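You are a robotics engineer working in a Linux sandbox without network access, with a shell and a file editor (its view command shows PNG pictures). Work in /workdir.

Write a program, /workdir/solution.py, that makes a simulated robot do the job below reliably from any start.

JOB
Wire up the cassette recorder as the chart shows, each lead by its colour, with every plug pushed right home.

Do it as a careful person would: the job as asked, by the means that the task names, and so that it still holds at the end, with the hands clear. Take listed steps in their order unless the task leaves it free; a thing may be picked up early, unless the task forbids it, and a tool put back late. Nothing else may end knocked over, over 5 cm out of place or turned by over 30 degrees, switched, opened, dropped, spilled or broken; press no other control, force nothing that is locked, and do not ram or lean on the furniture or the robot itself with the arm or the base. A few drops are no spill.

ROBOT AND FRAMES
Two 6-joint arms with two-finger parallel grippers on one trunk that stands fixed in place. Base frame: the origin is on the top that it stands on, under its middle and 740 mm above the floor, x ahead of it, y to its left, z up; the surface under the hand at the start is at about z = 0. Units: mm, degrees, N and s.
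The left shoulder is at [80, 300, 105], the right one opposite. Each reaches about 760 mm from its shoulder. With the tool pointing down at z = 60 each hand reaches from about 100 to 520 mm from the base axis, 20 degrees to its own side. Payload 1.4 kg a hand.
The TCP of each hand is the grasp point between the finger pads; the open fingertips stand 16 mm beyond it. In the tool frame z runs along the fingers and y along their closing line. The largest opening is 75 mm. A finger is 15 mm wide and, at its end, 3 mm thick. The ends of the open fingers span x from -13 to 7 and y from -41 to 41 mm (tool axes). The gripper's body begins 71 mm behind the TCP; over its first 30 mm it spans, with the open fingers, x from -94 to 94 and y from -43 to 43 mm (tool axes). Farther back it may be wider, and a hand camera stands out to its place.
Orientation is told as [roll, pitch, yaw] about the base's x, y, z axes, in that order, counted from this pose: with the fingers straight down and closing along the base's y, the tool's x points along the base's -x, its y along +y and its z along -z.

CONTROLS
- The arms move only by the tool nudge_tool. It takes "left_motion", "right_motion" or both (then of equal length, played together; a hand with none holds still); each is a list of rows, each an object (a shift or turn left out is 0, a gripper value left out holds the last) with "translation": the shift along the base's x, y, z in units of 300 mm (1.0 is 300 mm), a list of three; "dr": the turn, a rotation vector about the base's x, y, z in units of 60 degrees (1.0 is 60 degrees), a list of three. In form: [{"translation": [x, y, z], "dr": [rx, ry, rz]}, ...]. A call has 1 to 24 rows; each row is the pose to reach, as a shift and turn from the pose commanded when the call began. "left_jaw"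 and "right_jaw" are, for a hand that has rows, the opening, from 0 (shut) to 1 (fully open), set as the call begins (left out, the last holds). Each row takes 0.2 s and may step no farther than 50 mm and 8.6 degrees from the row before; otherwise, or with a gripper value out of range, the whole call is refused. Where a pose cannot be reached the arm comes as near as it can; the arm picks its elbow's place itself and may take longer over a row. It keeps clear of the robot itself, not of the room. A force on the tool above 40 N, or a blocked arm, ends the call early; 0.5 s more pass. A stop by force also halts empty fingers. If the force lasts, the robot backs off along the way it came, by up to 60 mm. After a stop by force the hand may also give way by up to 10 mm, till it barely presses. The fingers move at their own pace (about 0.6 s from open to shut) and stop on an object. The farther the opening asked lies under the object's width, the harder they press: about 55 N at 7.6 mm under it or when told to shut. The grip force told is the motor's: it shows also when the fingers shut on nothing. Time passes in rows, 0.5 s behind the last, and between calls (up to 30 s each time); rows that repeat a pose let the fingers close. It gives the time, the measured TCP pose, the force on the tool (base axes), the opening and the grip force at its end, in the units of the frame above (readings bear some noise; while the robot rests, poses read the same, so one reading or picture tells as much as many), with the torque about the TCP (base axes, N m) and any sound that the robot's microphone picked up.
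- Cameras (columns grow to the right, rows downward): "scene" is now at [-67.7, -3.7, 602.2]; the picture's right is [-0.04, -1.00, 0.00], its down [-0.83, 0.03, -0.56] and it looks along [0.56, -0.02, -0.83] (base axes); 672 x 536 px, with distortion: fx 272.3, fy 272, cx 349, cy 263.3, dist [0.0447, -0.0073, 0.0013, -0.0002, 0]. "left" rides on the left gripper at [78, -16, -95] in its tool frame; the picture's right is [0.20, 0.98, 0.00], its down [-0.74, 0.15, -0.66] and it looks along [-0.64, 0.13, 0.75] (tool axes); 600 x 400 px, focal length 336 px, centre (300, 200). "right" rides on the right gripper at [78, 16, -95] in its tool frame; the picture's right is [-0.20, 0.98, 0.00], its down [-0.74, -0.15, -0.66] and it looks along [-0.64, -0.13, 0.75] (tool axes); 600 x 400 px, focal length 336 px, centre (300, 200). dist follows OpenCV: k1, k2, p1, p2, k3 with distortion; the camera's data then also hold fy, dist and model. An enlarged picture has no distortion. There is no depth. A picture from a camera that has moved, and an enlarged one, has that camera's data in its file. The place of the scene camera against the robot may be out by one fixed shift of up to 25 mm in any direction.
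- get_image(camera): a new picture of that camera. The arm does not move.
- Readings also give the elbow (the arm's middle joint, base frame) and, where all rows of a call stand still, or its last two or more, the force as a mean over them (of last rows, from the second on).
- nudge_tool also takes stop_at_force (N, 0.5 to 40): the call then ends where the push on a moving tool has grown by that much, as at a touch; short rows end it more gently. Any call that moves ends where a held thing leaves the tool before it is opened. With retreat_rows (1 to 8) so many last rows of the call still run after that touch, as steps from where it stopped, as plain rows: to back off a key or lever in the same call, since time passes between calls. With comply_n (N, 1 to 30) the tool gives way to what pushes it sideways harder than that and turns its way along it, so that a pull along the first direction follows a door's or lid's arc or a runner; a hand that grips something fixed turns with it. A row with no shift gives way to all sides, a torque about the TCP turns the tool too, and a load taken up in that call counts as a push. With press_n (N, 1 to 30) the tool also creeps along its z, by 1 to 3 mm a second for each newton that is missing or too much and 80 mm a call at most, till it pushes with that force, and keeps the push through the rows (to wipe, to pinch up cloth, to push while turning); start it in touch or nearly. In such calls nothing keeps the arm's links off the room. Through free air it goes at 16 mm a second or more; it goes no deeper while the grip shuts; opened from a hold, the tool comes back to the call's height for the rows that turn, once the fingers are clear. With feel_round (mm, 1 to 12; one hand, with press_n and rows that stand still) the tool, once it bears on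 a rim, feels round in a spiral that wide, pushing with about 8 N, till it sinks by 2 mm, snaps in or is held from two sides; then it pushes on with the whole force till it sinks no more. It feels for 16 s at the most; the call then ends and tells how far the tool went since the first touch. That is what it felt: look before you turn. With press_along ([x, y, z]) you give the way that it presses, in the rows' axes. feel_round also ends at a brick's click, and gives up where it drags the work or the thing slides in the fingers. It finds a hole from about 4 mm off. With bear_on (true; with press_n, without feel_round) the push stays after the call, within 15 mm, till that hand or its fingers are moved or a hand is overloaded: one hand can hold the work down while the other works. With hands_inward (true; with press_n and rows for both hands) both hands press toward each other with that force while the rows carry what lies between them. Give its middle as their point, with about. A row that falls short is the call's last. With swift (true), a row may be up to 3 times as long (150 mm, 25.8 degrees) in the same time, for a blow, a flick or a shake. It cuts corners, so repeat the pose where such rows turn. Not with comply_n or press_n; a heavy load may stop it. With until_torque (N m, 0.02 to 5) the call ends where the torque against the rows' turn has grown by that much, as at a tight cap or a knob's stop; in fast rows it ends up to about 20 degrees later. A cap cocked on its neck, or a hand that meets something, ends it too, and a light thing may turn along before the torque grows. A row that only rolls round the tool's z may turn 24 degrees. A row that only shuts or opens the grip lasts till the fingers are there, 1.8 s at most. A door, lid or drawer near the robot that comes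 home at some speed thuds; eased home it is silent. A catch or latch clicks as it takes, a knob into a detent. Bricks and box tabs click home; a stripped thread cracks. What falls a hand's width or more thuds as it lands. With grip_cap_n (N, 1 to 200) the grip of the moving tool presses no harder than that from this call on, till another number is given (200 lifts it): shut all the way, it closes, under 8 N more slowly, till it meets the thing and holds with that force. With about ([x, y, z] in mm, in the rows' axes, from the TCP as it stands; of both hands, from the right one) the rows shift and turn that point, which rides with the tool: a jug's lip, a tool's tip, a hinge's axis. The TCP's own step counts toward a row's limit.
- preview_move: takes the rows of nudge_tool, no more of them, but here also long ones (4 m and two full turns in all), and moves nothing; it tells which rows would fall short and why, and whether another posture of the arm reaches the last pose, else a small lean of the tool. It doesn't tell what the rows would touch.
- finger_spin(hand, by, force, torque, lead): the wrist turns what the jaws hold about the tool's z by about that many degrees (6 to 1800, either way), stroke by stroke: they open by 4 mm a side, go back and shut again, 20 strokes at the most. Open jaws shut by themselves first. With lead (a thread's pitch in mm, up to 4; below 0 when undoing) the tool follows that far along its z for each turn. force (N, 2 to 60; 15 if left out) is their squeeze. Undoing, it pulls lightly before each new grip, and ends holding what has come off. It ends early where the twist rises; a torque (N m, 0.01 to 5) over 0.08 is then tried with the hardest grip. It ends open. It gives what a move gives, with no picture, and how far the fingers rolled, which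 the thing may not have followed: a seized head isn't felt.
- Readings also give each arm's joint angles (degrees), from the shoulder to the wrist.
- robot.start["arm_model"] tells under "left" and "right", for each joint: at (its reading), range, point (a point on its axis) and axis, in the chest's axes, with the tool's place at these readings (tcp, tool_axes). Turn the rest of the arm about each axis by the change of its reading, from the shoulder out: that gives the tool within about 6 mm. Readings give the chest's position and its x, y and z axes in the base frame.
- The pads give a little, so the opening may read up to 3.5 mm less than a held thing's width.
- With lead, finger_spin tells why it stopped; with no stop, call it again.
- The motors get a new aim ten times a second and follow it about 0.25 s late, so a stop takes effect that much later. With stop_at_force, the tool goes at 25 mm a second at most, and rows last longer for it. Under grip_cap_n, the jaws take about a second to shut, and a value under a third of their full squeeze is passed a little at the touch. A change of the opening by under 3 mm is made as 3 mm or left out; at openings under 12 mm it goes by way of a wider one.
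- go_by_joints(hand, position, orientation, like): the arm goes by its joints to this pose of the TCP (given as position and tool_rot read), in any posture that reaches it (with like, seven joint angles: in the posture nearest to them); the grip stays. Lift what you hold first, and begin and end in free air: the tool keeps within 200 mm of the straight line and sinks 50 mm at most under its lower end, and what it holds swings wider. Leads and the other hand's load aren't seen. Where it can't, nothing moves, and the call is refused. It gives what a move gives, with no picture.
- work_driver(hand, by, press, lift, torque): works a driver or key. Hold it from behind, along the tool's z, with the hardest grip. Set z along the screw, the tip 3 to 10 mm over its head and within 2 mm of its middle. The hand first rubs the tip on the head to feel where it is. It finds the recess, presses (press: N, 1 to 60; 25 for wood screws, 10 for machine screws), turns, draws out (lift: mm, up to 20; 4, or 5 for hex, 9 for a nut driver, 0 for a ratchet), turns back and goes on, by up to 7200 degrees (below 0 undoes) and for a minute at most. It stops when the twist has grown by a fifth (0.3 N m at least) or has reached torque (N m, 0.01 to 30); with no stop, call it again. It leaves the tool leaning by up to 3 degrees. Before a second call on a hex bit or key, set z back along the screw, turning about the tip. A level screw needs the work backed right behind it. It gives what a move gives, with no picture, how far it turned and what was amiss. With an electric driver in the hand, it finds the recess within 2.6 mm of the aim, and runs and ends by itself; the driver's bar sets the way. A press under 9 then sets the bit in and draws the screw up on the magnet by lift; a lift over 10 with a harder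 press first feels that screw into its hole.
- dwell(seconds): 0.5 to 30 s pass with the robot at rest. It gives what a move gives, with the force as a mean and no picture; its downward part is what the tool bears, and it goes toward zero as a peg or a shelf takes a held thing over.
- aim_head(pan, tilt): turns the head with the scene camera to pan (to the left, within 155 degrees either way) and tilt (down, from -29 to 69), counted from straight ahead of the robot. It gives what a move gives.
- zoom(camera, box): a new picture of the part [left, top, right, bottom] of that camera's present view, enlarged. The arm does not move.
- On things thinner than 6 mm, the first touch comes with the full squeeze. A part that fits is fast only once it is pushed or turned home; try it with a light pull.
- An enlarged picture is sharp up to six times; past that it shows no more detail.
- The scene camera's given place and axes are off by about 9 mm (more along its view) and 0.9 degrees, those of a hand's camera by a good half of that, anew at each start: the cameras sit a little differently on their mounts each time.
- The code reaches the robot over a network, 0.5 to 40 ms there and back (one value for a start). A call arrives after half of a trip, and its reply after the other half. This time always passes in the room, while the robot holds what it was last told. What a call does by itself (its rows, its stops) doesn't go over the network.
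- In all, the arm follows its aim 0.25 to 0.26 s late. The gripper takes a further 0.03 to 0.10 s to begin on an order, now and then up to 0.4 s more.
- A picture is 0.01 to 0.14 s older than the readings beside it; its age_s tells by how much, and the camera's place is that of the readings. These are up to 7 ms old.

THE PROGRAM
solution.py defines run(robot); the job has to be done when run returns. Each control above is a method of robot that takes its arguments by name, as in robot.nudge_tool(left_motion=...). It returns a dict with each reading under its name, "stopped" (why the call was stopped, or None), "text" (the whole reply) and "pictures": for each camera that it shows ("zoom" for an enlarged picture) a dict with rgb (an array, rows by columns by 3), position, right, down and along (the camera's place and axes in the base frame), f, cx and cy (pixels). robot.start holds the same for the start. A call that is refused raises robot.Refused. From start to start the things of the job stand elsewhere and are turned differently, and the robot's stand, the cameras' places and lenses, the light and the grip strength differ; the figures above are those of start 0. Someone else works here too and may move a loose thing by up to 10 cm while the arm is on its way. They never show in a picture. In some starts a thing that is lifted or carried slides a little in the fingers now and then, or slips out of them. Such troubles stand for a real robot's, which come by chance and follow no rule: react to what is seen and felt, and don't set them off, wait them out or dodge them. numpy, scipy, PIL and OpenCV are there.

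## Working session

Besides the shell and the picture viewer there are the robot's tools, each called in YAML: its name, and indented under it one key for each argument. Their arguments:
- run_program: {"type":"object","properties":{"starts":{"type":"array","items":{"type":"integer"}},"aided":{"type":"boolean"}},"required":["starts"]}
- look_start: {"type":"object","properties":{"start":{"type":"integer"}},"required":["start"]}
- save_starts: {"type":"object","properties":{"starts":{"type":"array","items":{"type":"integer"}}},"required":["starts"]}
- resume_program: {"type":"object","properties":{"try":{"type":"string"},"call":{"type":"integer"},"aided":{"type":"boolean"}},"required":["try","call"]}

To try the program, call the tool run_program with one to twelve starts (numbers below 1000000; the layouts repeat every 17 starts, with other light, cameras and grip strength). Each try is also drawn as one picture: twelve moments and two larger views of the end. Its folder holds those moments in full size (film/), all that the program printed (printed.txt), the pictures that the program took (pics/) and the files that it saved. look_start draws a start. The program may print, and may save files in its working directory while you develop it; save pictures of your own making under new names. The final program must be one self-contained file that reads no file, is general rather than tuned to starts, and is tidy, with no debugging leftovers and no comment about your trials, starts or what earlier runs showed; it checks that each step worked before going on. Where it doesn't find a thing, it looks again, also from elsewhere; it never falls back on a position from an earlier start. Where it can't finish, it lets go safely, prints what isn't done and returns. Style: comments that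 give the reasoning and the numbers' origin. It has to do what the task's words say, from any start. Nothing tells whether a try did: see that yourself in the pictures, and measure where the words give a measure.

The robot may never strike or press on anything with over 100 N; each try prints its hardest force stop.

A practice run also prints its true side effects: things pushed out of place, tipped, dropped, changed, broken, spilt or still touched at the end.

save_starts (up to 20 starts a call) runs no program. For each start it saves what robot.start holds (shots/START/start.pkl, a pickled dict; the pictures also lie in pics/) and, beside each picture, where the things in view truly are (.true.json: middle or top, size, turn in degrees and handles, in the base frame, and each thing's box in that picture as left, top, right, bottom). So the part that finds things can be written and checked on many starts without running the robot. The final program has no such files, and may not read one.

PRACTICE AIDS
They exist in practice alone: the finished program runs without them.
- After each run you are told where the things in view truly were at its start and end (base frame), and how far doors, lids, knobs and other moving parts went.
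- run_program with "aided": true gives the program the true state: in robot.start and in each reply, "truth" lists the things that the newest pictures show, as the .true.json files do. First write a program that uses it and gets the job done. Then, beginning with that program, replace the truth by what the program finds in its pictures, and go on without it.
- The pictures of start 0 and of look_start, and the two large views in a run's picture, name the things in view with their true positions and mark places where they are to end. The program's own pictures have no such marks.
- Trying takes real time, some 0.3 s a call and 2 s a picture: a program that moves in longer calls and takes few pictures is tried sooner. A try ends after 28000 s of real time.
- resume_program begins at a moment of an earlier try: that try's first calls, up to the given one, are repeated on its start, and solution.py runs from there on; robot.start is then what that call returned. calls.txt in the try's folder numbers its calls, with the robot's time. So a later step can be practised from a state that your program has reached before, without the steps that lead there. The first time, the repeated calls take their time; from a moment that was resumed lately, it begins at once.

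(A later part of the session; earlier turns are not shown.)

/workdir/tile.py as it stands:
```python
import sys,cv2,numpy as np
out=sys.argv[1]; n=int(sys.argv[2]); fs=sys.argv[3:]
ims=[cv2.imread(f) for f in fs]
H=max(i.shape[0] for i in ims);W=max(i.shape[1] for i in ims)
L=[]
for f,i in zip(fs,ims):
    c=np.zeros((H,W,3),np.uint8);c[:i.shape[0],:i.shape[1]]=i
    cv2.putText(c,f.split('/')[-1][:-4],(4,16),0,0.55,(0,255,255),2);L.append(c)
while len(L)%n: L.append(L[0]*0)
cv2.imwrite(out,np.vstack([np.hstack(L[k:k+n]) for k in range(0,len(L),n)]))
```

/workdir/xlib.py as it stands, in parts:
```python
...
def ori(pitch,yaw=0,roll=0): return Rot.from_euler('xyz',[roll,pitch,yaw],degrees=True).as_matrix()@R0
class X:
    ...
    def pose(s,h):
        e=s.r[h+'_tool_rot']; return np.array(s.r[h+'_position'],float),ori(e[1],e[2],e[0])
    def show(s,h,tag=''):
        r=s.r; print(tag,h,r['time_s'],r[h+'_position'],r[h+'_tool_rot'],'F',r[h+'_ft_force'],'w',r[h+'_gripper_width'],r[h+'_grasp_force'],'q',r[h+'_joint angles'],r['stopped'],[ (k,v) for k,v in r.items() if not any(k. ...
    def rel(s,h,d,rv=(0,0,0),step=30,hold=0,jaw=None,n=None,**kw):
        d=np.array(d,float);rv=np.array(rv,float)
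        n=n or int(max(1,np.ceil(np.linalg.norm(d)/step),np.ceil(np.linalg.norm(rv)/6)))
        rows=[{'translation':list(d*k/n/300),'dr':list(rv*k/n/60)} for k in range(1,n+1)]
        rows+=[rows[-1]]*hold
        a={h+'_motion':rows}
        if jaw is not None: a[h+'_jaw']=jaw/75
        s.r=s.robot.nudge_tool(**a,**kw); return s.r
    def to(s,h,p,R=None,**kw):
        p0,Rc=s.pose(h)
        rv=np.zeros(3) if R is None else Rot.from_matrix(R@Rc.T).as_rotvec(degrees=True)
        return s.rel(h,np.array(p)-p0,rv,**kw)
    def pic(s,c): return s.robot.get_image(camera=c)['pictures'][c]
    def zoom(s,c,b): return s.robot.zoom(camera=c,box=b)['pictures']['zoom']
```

run_program:
  starts: [0]

```text
start 0: the program ran to its end; ended at 8 s after 80 calls; force stops 0; side effects: none; picture: runs/005_start0/film.png
truly, at the start (base frame, mm): white lead middle [229.0, 98.0, 3.0]; white plug middle [316.0, 151.0, 6.0], turned -76.0 degrees; white plug middle [331.0, 93.0, 6.0], turned -76.0 degrees; red lead middle [215.0, -8.0, 3.0]; red plug middle [310.0, 31.0, 6.0], turned -85.0 degrees; red plug middle [315.0, -28.0, 6.0], turned -85.0 degrees; blue lead middle [177.0, 239.0, 3.0]; blue plug middle [276.0, 262.0, 6.0], turned -94.0 degrees; blue plug middle [272.0, 202.0, 6.0], turned -94.0 degrees; green lead middle [245.0, -361.0, 3.0]; green plug middle [324.0, -298.0, 6.0], turned -69.0 degrees; green plug middle [346.0, -353.0, 6.0], turned -69.0 degrees; yellow lead middle [227.0, -121.0, 3.0]; yellow plug middle [318.0, -75.0, 6.0], turned -81.0 degrees; yellow plug middle [328.0, -134.0, 6.0], turned -81.0 degrees; black lead middle [196.0, -199.0, 3.0]
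truly, at the end (base frame, mm): white lead middle [229.0, 98.0, 3.0]; white plug middle [316.0, 151.0, 6.0], turned -76.0 degrees; white plug middle [331.0, 93.0, 6.0], turned -76.0 degrees; red lead middle [215.0, -8.0, 3.0]; red plug middle [310.0, 31.0, 6.0], turned -85.0 degrees; red plug middle [315.0, -28.0, 6.0], turned -85.0 degrees; blue lead middle [177.0, 239.0, 3.0]; blue plug middle [276.0, 262.0, 6.0], turned -94.0 degrees; blue plug middle [272.0, 202.0, 6.0], turned -94.0 degrees; green lead middle [245.0, -361.0, 3.0]; green plug middle [324.0, -298.0, 6.0], turned -69.0 degrees; green plug middle [346.0, -353.0, 6.0], turned -69.0 degrees; yellow lead middle [227.0, -121.0, 3.0]; yellow plug middle [318.0, -75.0, 6.0], turned -81.0 degrees; yellow plug middle [328.0, -134.0, 6.0], turned -81.0 degrees; black lead middle [196.0, -199.0, 3.0]
 left 1.6 [330.6, 279.8, 59.8] [-0.2, -14.5, 0.0] F [-0.8, 0.1, 1.5] w 75.0 0.0 q [4.2, -2.2, 0.0, 120.9, 46.7, 90.9, 4.0] None []
{'stopped': None, 'text': "left hand would fall short: row 12, 13, 14, 15, 16, 17, 18, 19 (row 12: the arm would meet the robot's body; short by 5.0 mm and 0.0 degrees; no clear posture reaches the last pose from here)", 'left hand would fall short': "row 12, 13, 14, 15, 16, 17, 18, 19 (row 12: the arm would meet the robot's body; short by 5.0 mm and 0.0 degrees; no clear posture reaches the last pose from here)", 'pictures': {}}
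0 -20 [0, 210, 230, 160, 0]
0 0 [0, 0, 230, 220, 0]
0 20 [0, 160, 190, 220, 160]
-10 -20 [0, 240, 250, 160, 0]
-10 0 [0, 160, 250, 240, 0]
-10 20 [0, 170, 210, 240, 200]
-15 -20 [0, 250, 260, 170, 0]
-15 0 [0, 180, 260, 250, 0]
-15 20 [0, 170, 210, 250, 210]
-20 -20 [0, 260, 260, 170, 0]
-20 0 [0, 160, 260, 250, 0]
-20 20 [0, 170, 220, 250, 220]
-25 -20 [0, 260, 260, 170, 0]
-25 0 [0, 160, 260, 260, 0]
-25 20 [0, 180, 220, 250, 230]
 left 4.4 [299.5, 102.4, 61.0] [0.2, -0.9, -0.4] F [0.0, 0.7, -0.7] w 12.8 0.1 q [35.2, 17.0, 0.0, 99.5, 62.9, 90.7, 34.8] None []
 right 8.1 [300.2, -61.7, 72.7] [-0.5, -34.8, 89.5] F [-0.9, -0.4, -0.1] w 75.0 0.1 q [37.0, 1.3, 0.0, 117.8, 37.6, 63.4, -46.7] None []
```

```bash
cd /workdir; python3 tile.py v/a.png 2 $(ls runs/005_start0/pics/0[0-9][0-9]_*.png | grep -v 000_ | grep -v scene); cat $(ls runs/005_start0/pics/*zoom.json)
```

```text
{"position": [282.6, -180.2, 105.3], "right": [-0.9773, 0.1808, 0.1101], "down": [0.1507, 0.2298, 0.9615], "along": [0.1486, 0.9563, -0.2518], "f": 672.1, "cx": 200.0, "cy": 200.0, "age_s": 0.107}
```

View /workdir/v/a.png

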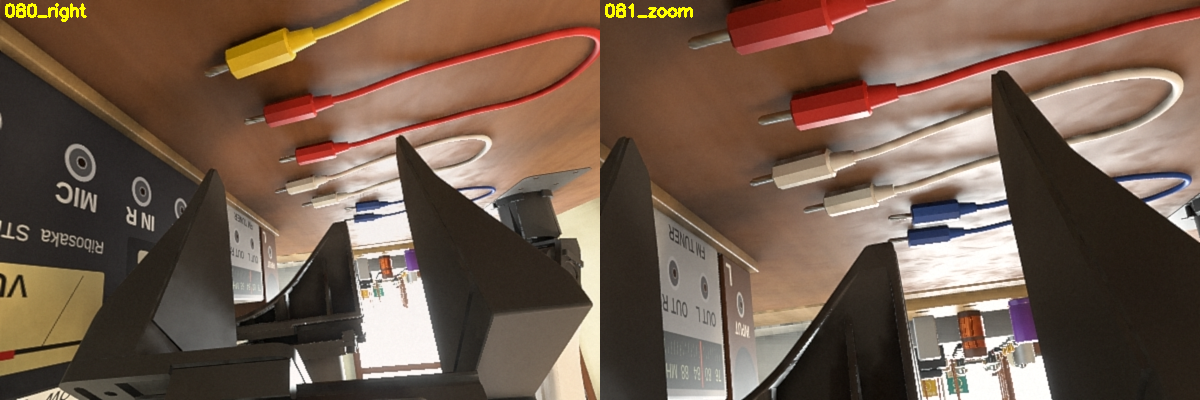

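```bash
cd /workdir; cat >> xlib.py <<'E'
def proj(c,P):
    d=np.asarray(P,float)-c['position']; z=d@c['along']
    return np.stack([c['cx']+c['f']*(d@c['right'])/z, c['cy']+c['f']*(d@c['down'])/z],-1)
def zoomat(x,cam,c,P,half):
    u,v=proj(c,P); H,W=c['rgb'].shape[:2]; hh=half*H/W
    u=np.clip(u,half,W-half); v=np.clip(v,hh,H-hh)
    return x.zoom(cam,[int(u-half),int(v-hh),int(u+half),int(v+hh)])
E
cat > e.py <<'E'
def run(robot):
    x=X(robot); h='left'
    sc=robot.start['pictures']['scene']
    x.to(h,[250,60,130],ori(0,-90),hold=2,jaw=13); x.show(h)
    zoomat(x,'scene',sc,x.pose(h)[0]+[0,0,50],80)
    x.to(h,[250,60,130],ori(-25,-90),hold=2,jaw=13); x.show(h)
    x.to(h,[300,60,130],ori(0,-90,-30),hold=2,jaw=13); x.show(h)
    zoomat(x,'scene',sc,x.pose(h)[0]+[0,0,50],80)
    x.to(h,[300,100,90],ori(0,0),hold=2,jaw=13); x.show(h)
    x.to('right',[300,-30,120],ori(-45,90)) ; x.show('right')
    x.pic('right')
    x.to(h,[300,100,90],ori(0,30),hold=2,jaw=13); x.show(h)
    x.pic('right')
E
cat xlib.py e.py > solution.py
```

```text
(no output)
```

run_program:
  starts: [0]

```text
start 0: the program ran to its end; ended at 18 s after 10 calls; force stops 0; side effects: none; picture: runs/006_start0/film.png
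truly, at the start (base frame, mm): white lead middle [229.0, 98.0, 3.0]; white plug middle [316.0, 151.0, 6.0], turned -76.0 degrees; white plug middle [331.0, 93.0, 6.0], turned -76.0 degrees; red lead middle [215.0, -8.0, 3.0]; red plug middle [310.0, 31.0, 6.0], turned -85.0 degrees; red plug middle [315.0, -28.0, 6.0], turned -85.0 degrees; blue lead middle [177.0, 239.0, 3.0]; blue plug middle [276.0, 262.0, 6.0], turned -94.0 degrees; blue plug middle [272.0, 202.0, 6.0], turned -94.0 degrees; green lead middle [245.0, -361.0, 3.0]; green plug middle [324.0, -298.0, 6.0], turned -69.0 degrees; green plug middle [346.0, -353.0, 6.0], turned -69.0 degrees; yellow lead middle [227.0, -121.0, 3.0]; yellow plug middle [318.0, -75.0, 6.0], turned -81.0 degrees; yellow plug middle [328.0, -134.0, 6.0], turned -81.0 degrees; black lead middle [196.0, -199.0, 3.0]
truly, at the end (base frame, mm): white lead middle [229.0, 98.0, 3.0]; white plug middle [316.0, 151.0, 6.0], turned -76.0 degrees; white plug middle [331.0, 93.0, 6.0], turned -76.0 degrees; red lead middle [215.0, -8.0, 3.0]; red plug middle [310.0, 31.0, 6.0], turned -85.0 degrees; red plug middle [315.0, -28.0, 6.0], turned -85.0 degrees; blue lead middle [177.0, 239.0, 3.0]; blue plug middle [276.0, 262.0, 6.0], turned -94.0 degrees; blue plug middle [272.0, 202.0, 6.0], turned -94.0 degrees; green lead middle [245.0, -361.0, 3.0]; green plug middle [324.0, -298.0, 6.0], turned -69.0 degrees; green plug middle [346.0, -353.0, 6.0], turned -69.0 degrees; yellow lead middle [227.0, -121.0, 3.0]; yellow plug middle [318.0, -75.0, 6.0], turned -81.0 degrees; yellow plug middle [328.0, -134.0, 6.0], turned -81.0 degrees; black lead middle [196.0, -199.0, 3.0]
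 left 4.2 [250.1, 61.7, 130.0] [-0.1, -0.4, -89.5] F [-0.6, 0.6, -0.1] w 12.8 0.0 q [55.9, 14.8, 0.0, 86.6, 78.4, 89.7, -33.7] None []
 left 6.1 [250.0, 58.0, 128.7] [0.3, -24.0, -90.2] F [1.0, -0.5, -0.1] w 12.8 0.1 q [48.6, -2.2, 0.0, 105.9, 57.6, 74.5, -39.1] None []
 left 7.6 [278.8, 60.4, 131.1] [-17.9, -10.1, -88.8] F [-0.6, 0.1, -0.1] w 12.8 0.0 q [43.3, 24.1, 0.0, 74.6, 87.5, 70.5, -48.2] None [('left hand out of reach, approached as far as the arm can', 'row 5 (row 5: joint 4 at its end (1 is at the shoulder); short by 6.0 mm and 4.0 degrees)')]
 left 11.7 [301.1, 97.8, 88.3] [-0.6, 0.3, -0.4] F [0.7, -0.8, -0.5] w 12.8 0.2 q [35.1, 17.4, 0.0, 92.9, 69.6, 89.3, 34.6] None []
 right 15.7 [298.6, -34.2, 117.4] [0.9, -44.3, 88.7] F [0.3, -0.6, 0.0] w 75.0 0.0 q [37.1, -1.5, 0.0, 113.9, 37.1, 56.2, -42.5] None []
 left 17.8 [299.6, 99.6, 89.4] [0.3, 0.0, 30.0] F [0.4, 0.1, 0.2] w 12.8 0.0 q [32.8, 13.4, 0.0, 97.7, 69.2, 90.1, 62.8] None []
```

```bash
cd /workdir; python3 tile.py v/a.png 2 $(ls runs/006_start0/pics/0[0-9][0-9]_*.png | grep -v 000_ | grep -v scene); python3 -c "
import cv2,numpy as np
a=cv2.imread('v/a.png');cv2.imwrite('v/a.png',(255*(a/255.)**0.6).astype(np.uint8)[:940])"; cat $(ls runs/006_start0/pics/*zoom.json)
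```

```text
{"position": [-67.7, -3.7, 602.2], "right": [-0.0402, -0.9992, 0.0], "down": [-0.8271, 0.0333, -0.5611], "along": [0.5606, -0.0226, -0.8278], "f": 1151.4, "cx": 507.2, "cy": 322.7, "age_s": 0.103}{"position": [-67.7, -3.8, 602.2], "right": [-0.0403, -0.9992, 0.0], "down": [-0.8271, 0.0333, -0.5611], "along": [0.5606, -0.0226, -0.8278], "f": 1151.4, "cx": 502.8, "cy": 373.2, "age_s": 0.111}
```

View /workdir/v/a.png

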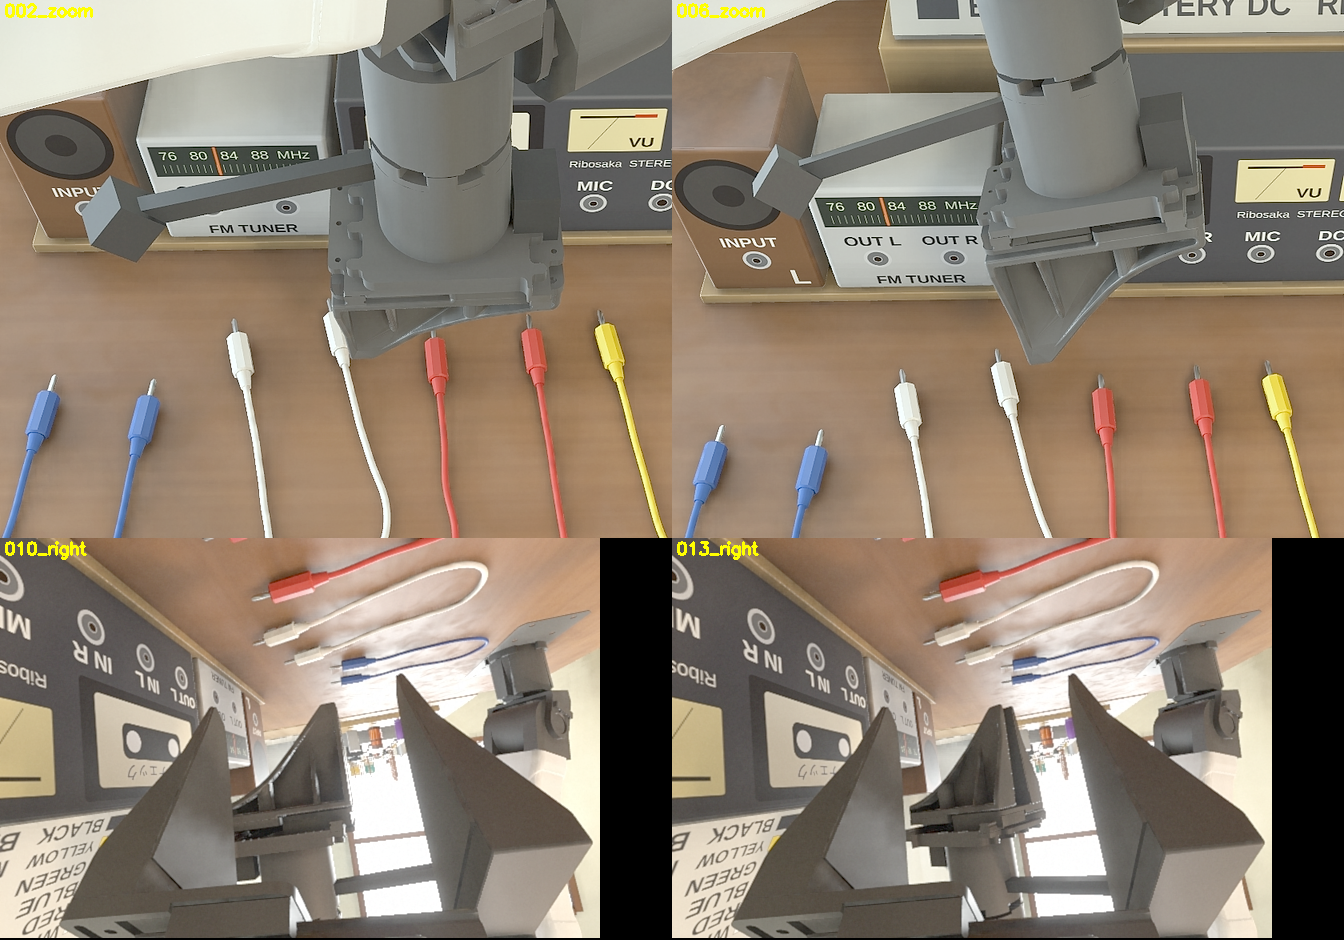

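```bash
cd /workdir; cat > m1.py <<'E'
import json,numpy as np
np.set_printoptions(precision=1,suppress=True)
def ray(c,u,v): return np.array(c['along'])+np.array(c['right'])*(u-c['cx'])/c['f']+np.array(c['down'])*(v-c['cy'])/c['f']
def on(c,u,v,ax,z):
    d=ray(c,u,v);p=np.array(c['position']);return p+d*(z-p[ax])/d[ax]
c=json.load(open('runs/005_start0/pics/080_right.json'))
pts=[(333,223),(320,250),(303,278),(285,298),(265,311),(238,319),(346,222),(354,260),(360,335)]
P=np.array([on(c,u,v,1,94) for u,v in pts]); t=(P[0]+P[6])/2
print(P-t)
prof=(P-t)[:6][:,[0,2]]
for th in (15,20,25,30,35,40):
    a=np.radians(th); f=prof[:,0]*np.cos(a)-prof[:,1]*np.sin(a); z=prof[:,0]*np.sin(a)+prof[:,1]*np.cos(a)
    print(th,[(round(a),round(b)) for a,b in zip(f,z)])
def cam(n): return json.load(open(f'runs/003_start0/pics/00{n}_zoom.json'))
print('tops at x=410:',on(cam(3),100,240,0,413),on(cam(3),380,295,0,411),on(cam(4),300,240,0,408),on(cam(5),220,322,0,403),on(cam(5),370,315,0,402),on(cam(5),245,100,0,435), 'bottom',on(cam(3),380,433,0,411),on(cam(4),300,427,0,408))
E
python3 m1.py
```

```text
[[ 5.3  0.  -0.3]
 [18.8  0.  20.2]
 [35.3  0.  40.7]
 [51.7  0.  54.6]
 [69.1  0.  62.9]
 [92.2  0.  66.8]
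 [-5.3  0.   0.3]
 [-7.2  0.  31.5]
 [-3.3  0.  87.3]]
15 [(5, 1), (13, 24), (24, 48), (36, 66), (50, 79), (72, 88)]
20 [(5, 1), (11, 25), (19, 50), (30, 69), (43, 83), (64, 94)]
25 [(5, 2), (8, 26), (15, 52), (24, 71), (36, 86), (55, 100)]
30 [(5, 2), (6, 27), (10, 53), (17, 73), (28, 89), (46, 104)]
35 [(5, 3), (4, 27), (6, 54), (11, 74), (21, 91), (37, 108)]
40 [(4, 3), (1, 28), (1, 54), (4, 75), (13, 93), (28, 110)]
tops at x=410: [413.  244.3 134.2] [411.  139.5 100.2] [408.  -25.2 128.4] [ 403.  -220.9   76.4] [ 402.  -285.1   79.1] [ 435.  -215.2  170.3] bottom [411.  157.5   8.9] [408.  -25.5   7.8]
```

```bash
cd /workdir; cat > e.py <<'E'
def run(robot):
    x=X(robot); h='left'
    sc=robot.start['pictures']['scene']
    yaw=14; R=ori(-40,yaw); a=np.array([np.cos(np.radians(yaw)),np.sin(np.radians(yaw)),0])
    tip=np.array([2.5,0,16.])
    G=np.array([331,93,0])-6*a
    x.to(h,[300,150,110],R,hold=2,jaw=32); x.show(h)
    x.to(h,G+[0,0,50]-R@tip,R,hold=2); x.show(h); x.pic(h)
    x.to(h,G+[0,0,22]-R@tip,R,hold=2); x.show(h); x.pic(h)
    x.to('right',[320,-90,60],ori(-35,90)) ; x.show('right')
    x.zoom('right',[200,60,500,260])
    for k in range(7):
        x.rel(h,[0,0,-5],hold=2); x.show(h)
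    x.pic(h); x.zoom('right',[200,60,500,260])
E
cat xlib.py e.py > solution.py
```

```text
(no output)
```

run_program:
  starts: [0]

```text
start 0: the program ran to its end; ended at 17 s after 16 calls; force stops 0; side effects: none; picture: runs/007_start0/film.png
truly, at the start (base frame, mm): white lead middle [229.0, 98.0, 3.0]; white plug middle [316.0, 151.0, 6.0], turned -76.0 degrees; white plug middle [331.0, 93.0, 6.0], turned -76.0 degrees; red lead middle [215.0, -8.0, 3.0]; red plug middle [310.0, 31.0, 6.0], turned -85.0 degrees; red plug middle [315.0, -28.0, 6.0], turned -85.0 degrees; blue lead middle [177.0, 239.0, 3.0]; blue plug middle [276.0, 262.0, 6.0], turned -94.0 degrees; blue plug middle [272.0, 202.0, 6.0], turned -94.0 degrees; green lead middle [245.0, -361.0, 3.0]; green plug middle [324.0, -298.0, 6.0], turned -69.0 degrees; green plug middle [346.0, -353.0, 6.0], turned -69.0 degrees; yellow lead middle [227.0, -121.0, 3.0]; yellow plug middle [318.0, -75.0, 6.0], turned -81.0 degrees; yellow plug middle [328.0, -134.0, 6.0], turned -81.0 degrees; black lead middle [196.0, -199.0, 3.0]
truly, at the end (base frame, mm): white lead middle [229.0, 98.0, 3.0]; white plug middle [316.0, 151.0, 6.0], turned -76.0 degrees; white plug middle [331.0, 93.0, 6.0], turned -76.0 degrees; red lead middle [215.0, -8.0, 3.0]; red plug middle [310.0, 31.0, 6.0], turned -85.0 degrees; red plug middle [315.0, -28.0, 6.0], turned -85.0 degrees; blue lead middle [177.0, 239.0, 3.0]; blue plug middle [276.0, 262.0, 6.0], turned -94.0 degrees; blue plug middle [272.0, 202.0, 6.0], turned -94.0 degrees; green lead middle [245.0, -361.0, 3.0]; green plug middle [324.0, -298.0, 6.0], turned -69.0 degrees; green plug middle [346.0, -353.0,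 6.0], turned -69.0 degrees; yellow lead middle [227.0, -121.0, 3.0]; yellow plug middle [318.0, -75.0, 6.0], turned -81.0 degrees; yellow plug middle [328.0, -134.0, 6.0], turned -81.0 degrees; black lead middle [196.0, -199.0, 3.0]
 left 2.5 [299.9, 149.9, 112.3] [-0.4, -39.9, 13.8] F [-0.1, 0.0, 0.6] w 32.3 0.0 q [44.6, -14.0, 0.0, 123.6, 46.5, 122.9, 51.1] None []
 left 4.1 [314.0, 92.6, 60.7] [0.5, -39.4, 13.9] F [0.3, 0.9, -0.6] w 32.3 0.1 q [50.7, 2.1, 0.0, 120.6, 38.5, 125.3, 58.8] None []
 left 5.2 [320.2, 85.5, 39.6] [-1.1, -40.4, 14.9] F [0.3, -0.2, 0.3] w 32.3 0.0 q [50.9, 4.7, 0.0, 123.4, 31.5, 125.7, 58.8] None []
 right 8.9 [321.5, -90.7, 63.2] [-0.4, -35.1, 89.3] F [0.0, -1.0, 0.3] w 75.0 0.0 q [29.9, 2.9, 0.0, 118.0, 39.1, 60.5, -54.0] None []
 left 10.1 [320.8, 85.1, 35.1] [-1.2, -40.5, 15.0] F [-0.7, -1.0, 0.1] w 32.3 0.0 q [50.8, 5.3, 0.0, 124.0, 30.3, 125.7, 58.8] None []
 left 11.2 [321.0, 85.2, 30.0] [-1.1, -40.4, 15.0] F [-0.1, -0.4, 0.1] w 32.3 0.1 q [50.8, 5.8, 0.0, 124.6, 29.1, 125.7, 58.8] None []
 left 12.3 [320.1, 85.8, 24.4] [-1.0, -40.4, 14.9] F [0.9, 0.3, 0.1] w 32.3 0.1 q [50.9, 6.3, 0.0, 125.5, 27.9, 125.8, 58.8] None []
 left 13.4 [321.0, 85.0, 19.6] [-1.2, -40.5, 15.1] F [-0.2, 0.2, -0.1] w 32.3 0.1 q [50.9, 6.9, 0.0, 126.1, 26.5, 125.8, 58.8] None []
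 left 14.5 [321.3, 84.5, 16.9] [-1.3, -40.6, 15.1] F [-1.8, 0.3, 3.8] w 32.3 0.2 q [50.9, 7.3, 0.0, 126.4, 25.8, 125.8, 58.8] None []
 left 15.7 [321.6, 85.3, 16.6] [-1.0, -41.0, 14.8] F [-2.5, -0.3, 5.2] w 32.3 0.5 q [51.0, 7.3, 0.0, 126.6, 25.5, 126.2, 58.6] None []
 left 16.8 [321.5, 85.3, 16.2] [-0.5, -41.7, 14.3] F [-4.6, -0.1, 8.3] w 32.3 1.0 q [51.4, 7.4, 0.0, 126.9, 25.0, 127.0, 58.4] None []
```

```bash
cd /workdir; cat > vw.sh <<'E'
#!/bin/bash
# usage: vw.sh ncols [grep-pattern] : tiles the last run's pictures
d=$(ls -d runs/* | tail -1)
python3 tile.py v/a.png $1 $(ls $d/pics/*.png | grep -v /000_ | grep -E "${2:-.}")
E
chmod +x vw.sh; ./vw.sh 3
```

```text
(no output)
```

View /workdir/v/a.png

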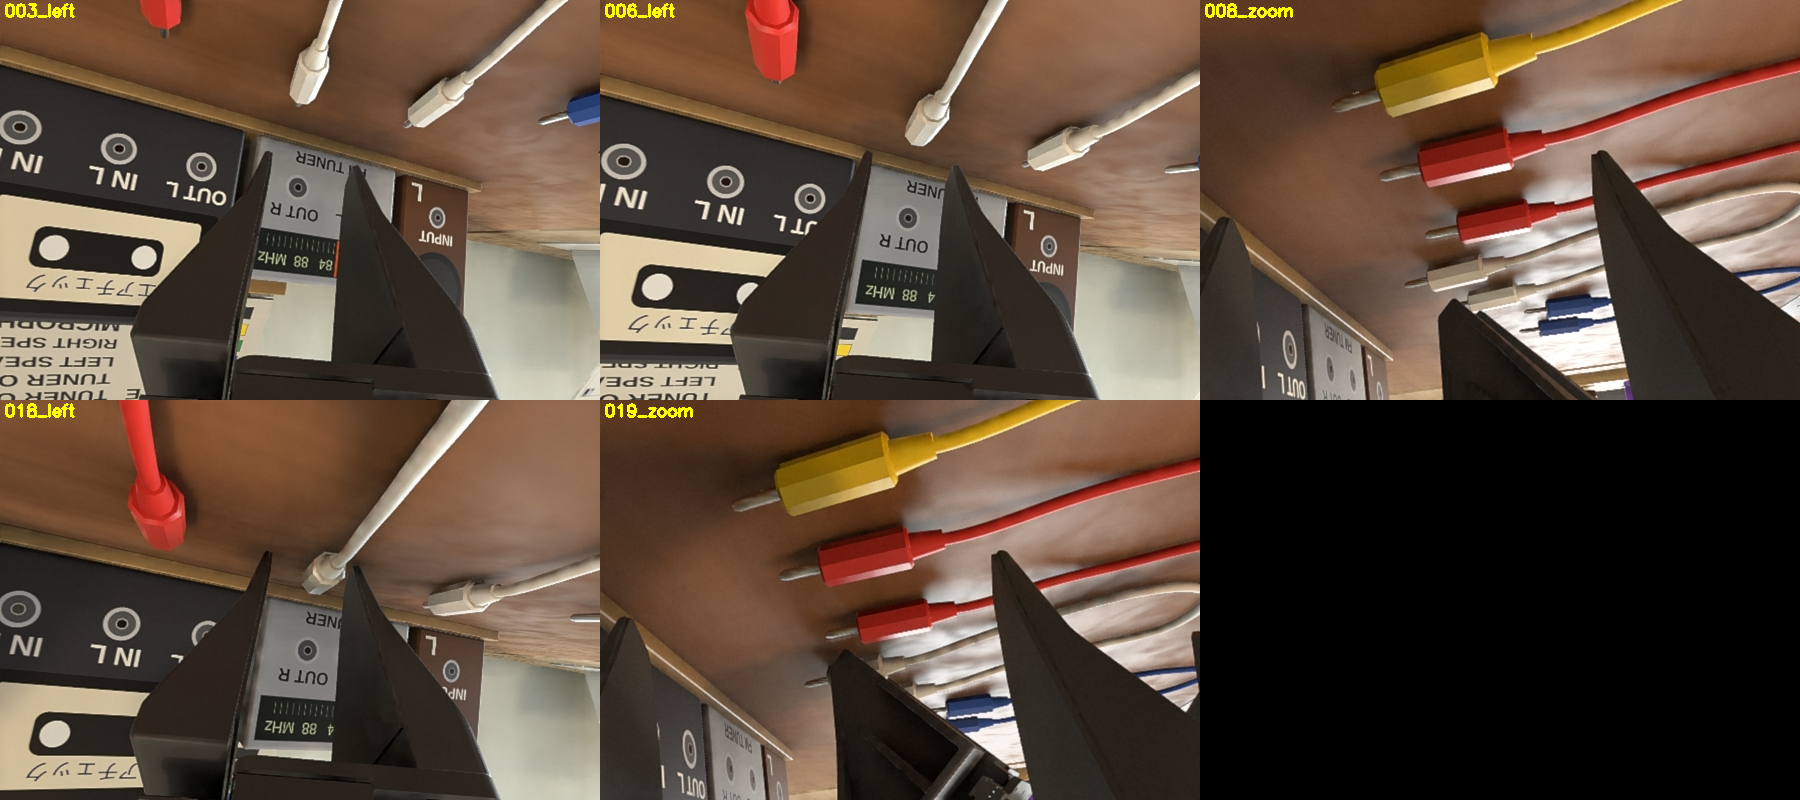

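```bash
cd /workdir; cat > e.py <<'E'
def run(robot):
    x=X(robot); h='left'
    x.rel(h,[0,0,10],hold=2); x.show(h)
    x.rel(h,[0,0,0],jaw=0,hold=4); x.show(h)
    x.pic(h); x.zoom('right',[200,60,500,260])
    x.rel(h,[0,0,40],hold=2); x.show(h)
    x.zoom(h,[240,110,390,210]); x.zoom('right',[200,60,500,260])
    x.to('right',[345,-180,60],ori(-35,75)) ; x.show('right')
    x.to(h,[350,11,45],ori(-40,-1.5),hold=2); x.show(h)
    x.pic(h);x.zoom(h,[240,110,390,210]); x.zoom('right',[200,60,500,260]); x.pic('scene')
E
cat xlib.py e.py > solution.py
```

```text
(no output)
```

resume_program:
  try: "007_start0"
  call: 14

```text
start 0: the program ran to its end; ended at 24 s after 13 calls; force stops 0; side effects: white lead b is still touched; picture: runs/008_start0/film.png
truly, at the start (base frame, mm): white lead middle [229.0, 98.0, 3.0]; white plug middle [316.0, 151.0, 6.0], turned -76.0 degrees; white plug middle [331.0, 93.0, 6.0], turned -76.0 degrees; red lead middle [215.0, -8.0, 3.0]; red plug middle [310.0, 31.0, 6.0], turned -85.0 degrees; red plug middle [315.0, -28.0, 6.0], turned -85.0 degrees; blue lead middle [177.0, 239.0, 3.0]; blue plug middle [276.0, 262.0, 6.0], turned -94.0 degrees; blue plug middle [272.0, 202.0, 6.0], turned -94.0 degrees; green lead middle [245.0, -361.0, 3.0]; green plug middle [324.0, -298.0, 6.0], turned -69.0 degrees; green plug middle [346.0, -353.0, 6.0], turned -69.0 degrees; yellow lead middle [227.0, -121.0, 3.0]; yellow plug middle [318.0, -75.0, 6.0], turned -81.0 degrees; yellow plug middle [328.0, -134.0, 6.0], turned -81.0 degrees; black lead middle [196.0, -199.0, 3.0]
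truly, at the end (base frame, mm): white lead middle [251.0, 55.0, 14.0]; white plug middle [317.0, 152.0, 7.0], turned -56.0 degrees; white plug middle [361.0, 16.0, 38.0], turned -89.0 degrees; red lead middle [215.0, -8.0, 3.0]; red plug middle [310.0, 31.0, 6.0], turned -85.0 degrees; red plug middle [315.0, -28.0, 6.0], turned -85.0 degrees; blue lead middle [177.0, 239.0, 3.0]; blue plug middle [276.0, 262.0, 6.0], turned -94.0 degrees; blue plug middle [272.0, 202.0, 6.0], turned -94.0 degrees; green lead middle [245.0, -361.0, 3.0]; green plug middle [324.0, -298.0, 6.0], turned -69.0 degrees; green plug middle [346.0, -353.0, 6.0], turned -69.0 degrees; yellow lead middle [227.0, -121.0, 3.0]; yellow plug middle [318.0, -75.0, 6.0], turned -81.0 degrees; yellow plug middle [328.0, -134.0, 6.0], turned -81.0 degrees; black lead middle [196.0, -199.0, 3.0]
 left 17.9 [321.6, 85.5, 16.6] [-0.5, -41.7, 14.3] F [-1.5, 0.6, 3.9] w 32.3 0.2 q [51.4, 7.3, 0.0, 126.8, 25.1, 127.0, 58.4] None []
 left 19.6 [320.5, 88.8, 16.2] [0.6, -41.7, 13.8] F [-1.2, 1.0, 2.5] w 11.7 54.9 q [51.3, 7.4, 0.0, 126.8, 26.0, 127.5, 58.5] None []
 left 20.9 [319.5, 88.6, 46.8] [1.3, -40.9, 13.4] F [0.4, -0.6, -0.2] w 11.7 55.2 q [51.3, 4.6, 0.0, 121.8, 34.6, 126.9, 58.7] None []
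 right 22.3 [336.0, -169.6, 57.0] [2.2, -36.0, 77.1] F [-2.8, 2.2, 1.8] w 74.8 0.0 q [14.3, -0.5, 0.0, 122.9, 41.5, 57.3, -58.7] None []
 left 23.8 [349.7, 14.4, 49.5] [-1.2, -39.8, -0.2] F [0.7, 0.8, -0.7] w 11.7 54.7 q [52.4, 14.3, 0.0, 110.4, 27.3, 119.5, 44.2] None []
```

```bash
cd /workdir; ./vw.sh 3 'left|zoom'
```

```text
(no output)
```

View /workdir/v/a.png

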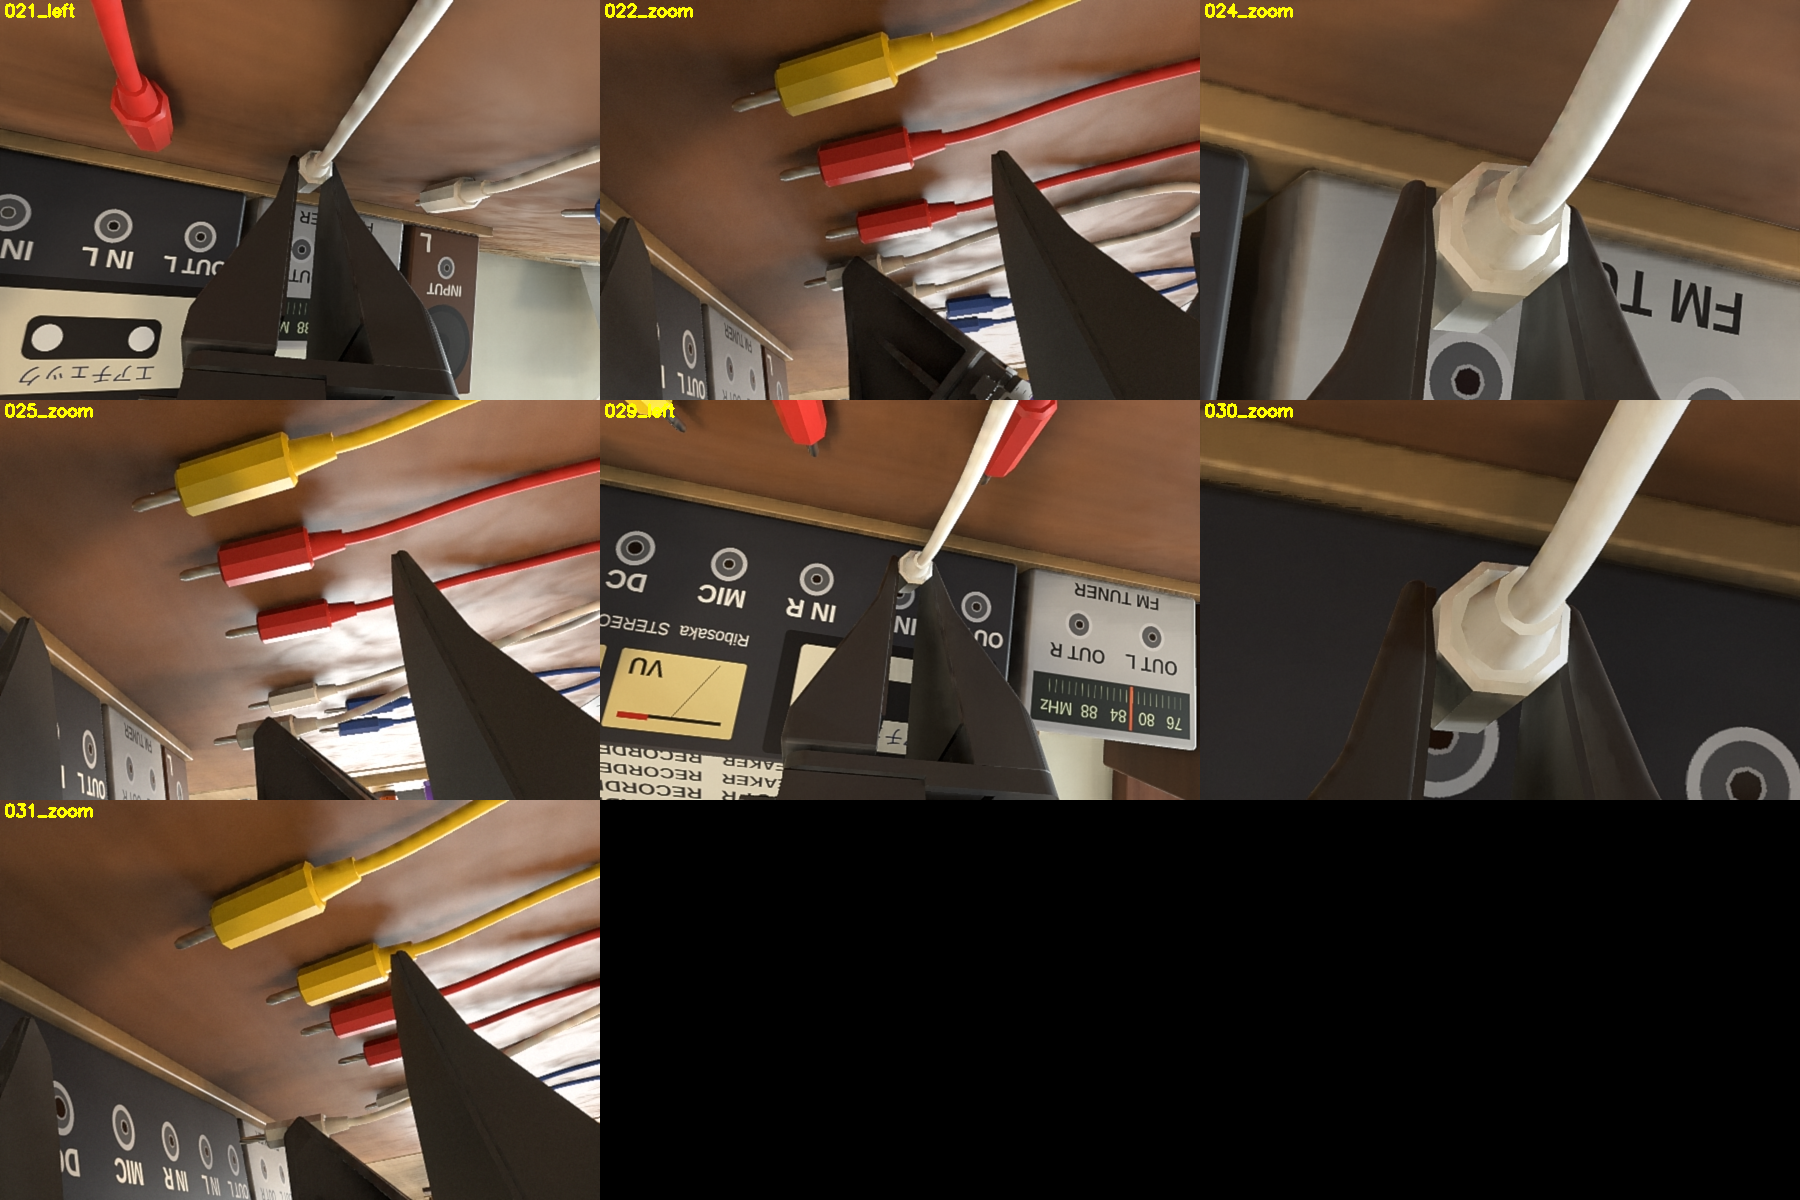

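```bash
cd /workdir; cat > e.py <<'E'
def run(robot):
    x=X(robot)
    for h,s in (('left',1),('right',-1)):
        p=x.pose(h)[0]
        x.to(h,[300,p[1],160],ori(-15,0))
        x.to(h,[290,350*s,280],ori(-55,10*s))
    r=robot.aim_head(pan=0,tilt=52)
    c=x.pic('scene')
    for y in (260,0,-280):
        zoomat(x,'scene',c,[330,y,0],c['f']*0.33)
    zoomat(x,'scene',c,[480,0,330],c['f']*0.55)
E
cat xlib.py e.py > solution.py
```

```text
(no output)
```

run_program:
  starts: [2,3,7,11,15]

```text
start 2: the program ran to its end; ended at 7 s after 10 calls; force stops 0; side effects: none; picture: runs/009_start2/film.png
truly, at the start (base frame, mm): white lead middle [216.0, 208.0, 3.0]; white plug middle [305.0, 258.0, 6.0], turned -78.0 degrees; white plug middle [317.0, 199.0, 6.0], turned -78.0 degrees; red lead middle [222.0, 76.0, 3.0]; red plug middle [310.0, 129.0, 6.0], turned -76.0 degrees; red plug middle [324.0, 71.0, 6.0], turned -76.0 degrees; blue lead middle [212.0, 315.0, 3.0]; blue plug middle [293.0, 376.0, 6.0], turned -70.0 degrees; blue plug middle [313.0, 319.0, 6.0], turned -70.0 degrees; green lead middle [252.0, -248.0, 3.0]; green plug middle [338.0, -193.0, 6.0], turned -75.0 degrees; green plug middle [354.0, -251.0, 6.0], turned -75.0 degrees; yellow lead middle [221.0, -14.0, 3.0]; yellow plug middle [317.0, 22.0, 6.0], turned -87.0 degrees; yellow plug middle [321.0, -38.0, 6.0], turned -87.0 degrees; black lead middle [149.0, -58.0, 4.0]
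truly, at the end (base frame, mm): white lead middle [216.0, 208.0, 3.0]; white plug middle [305.0, 258.0, 6.0], turned -78.0 degrees; white plug middle [317.0, 199.0, 6.0], turned -78.0 degrees; red lead middle [222.0, 76.0, 3.0]; red plug middle [310.0, 129.0, 6.0], turned -76.0 degrees; red plug middle [324.0, 71.0, 6.0], turned -76.0 degrees; blue lead middle [212.0, 315.0, 3.0]; blue plug middle [293.0, 376.0, 6.0], turned -70.0 degrees; blue plug middle [313.0, 319.0, 6.0], turned -70.0 degrees; green lead middle [252.0, -248.0, 3.0]; green plug middle [338.0, -193.0, 6.0], turned -75.0 degrees; green plug middle [354.0, -251.0, 6.0], turned -75.0 degrees; yellow lead middle [221.0, -14.0, 3.0]; yellow plug middle [317.0, 22.0, 6.0], turned -87.0 degrees; yellow plug middle [321.0, -38.0, 6.0], turned -87.0 degrees; black lead middle [149.0, -58.0, 4.0]

start 3: the program ran to its end; ended at 7 s after 10 calls; force stops 0; side effects: none; picture: runs/009_start3/film.png
truly, at the start (base frame, mm): white lead middle [168.0, 211.0, 3.0]; white plug middle [269.0, 224.0, 6.0], turned -100.0 degrees; white plug middle [259.0, 165.0, 6.0], turned -100.0 degrees; red lead middle [210.0, 83.0, 3.0]; red plug middle [305.0, 120.0, 6.0], turned -86.0 degrees; red plug middle [309.0, 61.0, 6.0], turned -86.0 degrees; blue lead middle [187.0, 322.0, 3.0]; blue plug middle [283.0, 355.0, 6.0], turned -88.0 degrees; blue plug middle [285.0, 295.0, 6.0], turned -88.0 degrees; green lead middle [196.0, -233.0, 3.0]; green plug middle [297.0, -219.0, 6.0], turned -99.0 degrees; green plug middle [288.0, -278.0, 6.0], turned -99.0 degrees; yellow lead middle [215.0, -3.0, 3.0]; yellow plug middle [315.0, 20.0, 6.0], turned -94.0 degrees; yellow plug middle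 [310.0, -40.0, 6.0], turned -94.0 degrees; black lead middle [235.0, -121.0, 3.0]
truly, at the end (base frame, mm): white lead middle [168.0, 211.0, 3.0]; white plug middle [269.0, 224.0, 6.0], turned -100.0 degrees; white plug middle [259.0, 165.0, 6.0], turned -100.0 degrees; red lead middle [210.0, 83.0, 3.0]; red plug middle [305.0, 120.0, 6.0], turned -86.0 degrees; red plug middle [309.0, 61.0, 6.0], turned -86.0 degrees; blue lead middle [187.0, 322.0, 3.0]; blue plug middle [283.0, 355.0, 6.0], turned -88.0 degrees; blue plug middle [285.0, 295.0, 6.0], turned -88.0 degrees; green lead middle [196.0, -233.0, 3.0]; green plug middle [297.0, -219.0, 6.0], turned -99.0 degrees; green plug middle [288.0, -278.0, 6.0], turned -99.0 degrees; yellow lead middle [215.0, -3.0, 3.0]; yellow plug middle [315.0, 20.0, 6.0], turned -94.0 degrees; yellow plug middle [310.0, -40.0, 6.0], turned -94.0 degrees; black lead middle [235.0, -121.0, 3.0]

start 7: the program ran to its end; ended at 8 s after 10 calls; force stops 0; side effects: none; picture: runs/009_start7/film.png
truly, at the start (base frame, mm): white lead middle [169.0, -51.0, 3.0]; white plug middle [266.0, -20.0, 6.0], turned -89.0 degrees; white plug middle [267.0, -80.0, 6.0], turned -89.0 degrees; red lead middle [254.0, -106.0, 4.0]; red plug middle [350.0, -78.0, 6.0], turned -88.0 degrees; red plug middle [352.0, -138.0, 6.0], turned -88.0 degrees; blue lead middle [238.0, 106.0, 3.0]; blue plug middle [297.0, 189.0, 6.0], turned -52.0 degrees; blue plug middle [333.0, 142.0, 6.0], turned -52.0 degrees; green lead middle [254.0, -365.0, 3.0]; green plug middle [350.0, -401.0, 6.0], turned -128.0 degrees; green plug middle [313.0, -448.0, 6.0], turned -128.0 degrees; yellow lead middle [186.0,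 -185.0, 3.0]; yellow plug middle [283.0, -151.0, 6.0], turned -88.0 degrees; yellow plug middle [285.0, -211.0, 6.0], turned -88.0 degrees; black lead middle [262.0, -261.0, 3.0]
truly, at the end (base frame, mm): white lead middle [169.0, -51.0, 3.0]; white plug middle [266.0, -20.0, 6.0], turned -89.0 degrees; white plug middle [267.0, -80.0, 6.0], turned -89.0 degrees; red lead middle [254.0, -106.0, 4.0]; red plug middle [350.0, -78.0, 6.0], turned -88.0 degrees; red plug middle [352.0, -138.0, 6.0], turned -88.0 degrees; blue lead middle [238.0, 106.0, 3.0]; blue plug middle [297.0, 189.0, 6.0], turned -52.0 degrees; blue plug middle [333.0, 142.0, 6.0], turned -52.0 degrees; green lead middle [254.0, -365.0, 3.0]; green plug middle [350.0, -401.0, 6.0], turned -128.0 degrees; green plug middle [313.0, -448.0, 6.0], turned -128.0 degrees; yellow lead middle [186.0, -185.0, 3.0]; yellow plug middle [283.0, -151.0, 6.0], turned -88.0 degrees; yellow plug middle [285.0, -211.0, 6.0], turned -88.0 degrees; black lead middle [262.0, -261.0, 3.0]

start 11: the program ran to its end; ended at 8 s after 10 calls; force stops 0; side effects: none; picture: runs/009_start11/film.png
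truly, at the start (base frame, mm): white lead middle [173.0, 12.0, 3.0]; white plug middle [273.0, 34.0, 6.0], turned -95.0 degrees; white plug middle [268.0, -26.0, 6.0], turned -95.0 degrees; red lead middle [254.0, -89.0, 3.0]; red plug middle [344.0, -40.0, 6.0], turned -79.0 degrees; red plug middle [356.0, -99.0, 6.0], turned -79.0 degrees; blue lead middle [223.0, 155.0, 3.0]; blue plug middle [325.0, 159.0, 6.0], turned -105.0 degrees; blue plug middle [309.0, 101.0, 6.0], turned -105.0 degrees; green lead middle [150.0, -435.0, 3.0]; green plug middle [236.0, -381.0, 6.0], turned -75.0 degrees; green plug middle [251.0, -439.0, 6.0], turned -75.0 degrees; yellow lead middle [206.0, -227.0, 3.0]; yellow plug middle [302.0, -190.0, 6.0], turned -86.0 degrees; yellow plug middle [306.0, -250.0, 6.0], turned -86.0 degrees; black lead middle [166.0, -345.0, 3.0]
truly, at the end (base frame, mm): white lead middle [173.0, 12.0, 3.0]; white plug middle [273.0, 34.0, 6.0], turned -95.0 degrees; white plug middle [268.0, -26.0, 6.0], turned -95.0 degrees; red lead middle [254.0, -89.0, 3.0]; red plug middle [344.0, -40.0, 6.0], turned -79.0 degrees; red plug middle [356.0, -99.0, 6.0], turned -79.0 degrees; blue lead middle [223.0, 155.0, 3.0]; blue plug middle [325.0, 159.0, 6.0], turned -105.0 degrees; blue plug middle [309.0, 101.0, 6.0], turned -105.0 degrees; green lead middle [150.0, -435.0, 3.0]; green plug middle [236.0, -381.0, 6.0], turned -75.0 degrees; green plug middle [251.0, -439.0, 6.0], turned -75.0 degrees; yellow lead middle [206.0, -227.0, 3.0]; yellow plug middle [302.0, -190.0, 6.0], turned -86.0 degrees; yellow plug middle [306.0, -250.0, 6.0], turned -86.0 degrees; black lead middle [166.0, -345.0, 3.0]

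start 15: the program ran to its end; ended at 7 s after 10 calls; force stops 0; side effects: none; picture: runs/009_start15/film.png
truly, at the start (base frame, mm): white lead middle [237.0, 117.0, 3.0]; white plug middle [337.0, 138.0, 6.0], turned -96.0 degrees; white plug middle [331.0, 78.0, 6.0], turned -96.0 degrees; red lead middle [259.0, -3.0, 3.0]; red plug middle [357.0, 27.0, 6.0], turned -90.0 degrees; red plug middle [357.0, -33.0, 6.0], turned -90.0 degrees; blue lead middle [255.0, 225.0, 3.0]; blue plug middle [348.0, 268.0, 6.0], turned -82.0 degrees; blue plug middle [356.0, 209.0, 6.0], turned -82.0 degrees; green lead middle [222.0, -350.0, 3.0]; green plug middle [318.0, -316.0, 6.0], turned -88.0 degrees; green plug middle [320.0, -376.0, 6.0], turned -88.0 degrees; yellow lead middle [255.0, -118.0, 3.0]; yellow plug middle [353.0, -87.0, 6.0], turned -90.0 degrees; yellow plug middle [353.0, -147.0, 6.0], turned -90.0 degrees; black lead middle [248.0, -265.0, 3.0]
truly, at the end (base frame, mm): white lead middle [237.0, 117.0, 3.0]; white plug middle [337.0, 138.0, 6.0], turned -96.0 degrees; white plug middle [331.0, 78.0, 6.0], turned -96.0 degrees; red lead middle [259.0, -3.0, 3.0]; red plug middle [357.0, 27.0, 6.0], turned -90.0 degrees; red plug middle [357.0, -33.0, 6.0], turned -90.0 degrees; blue lead middle [255.0, 225.0, 3.0]; blue plug middle [348.0, 268.0, 6.0], turned -82.0 degrees; blue plug middle [356.0, 209.0, 6.0], turned -82.0 degrees; green lead middle [222.0, -350.0, 3.0]; green plug middle [318.0, -316.0, 6.0], turned -88.0 degrees; green plug middle [320.0, -376.0, 6.0], turned -88.0 degrees; yellow lead middle [255.0, -118.0, 3.0]; yellow plug middle [353.0, -87.0, 6.0], turned -90.0 degrees; yellow plug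 middle [353.0, -147.0, 6.0], turned -90.0 degrees; black lead middle [248.0, -265.0, 3.0]
```

```bash
cd /workdir; ls runs/009_start11/pics; python3 tile.py v/a.png 3 runs/009_start11/pics/00[6-9]*.png runs/009_start11/pics/01*.png runs/009_start7/pics/009*.png
```

```text
000_left.json
000_left.png
000_right.json
000_right.png
000_scene.json
000_scene.png
007_scene.json
007_scene.png
008_zoom.json
008_zoom.png
009_zoom.json
009_zoom.png
010_zoom.json
010_zoom.png
011_zoom.json
011_zoom.png
```

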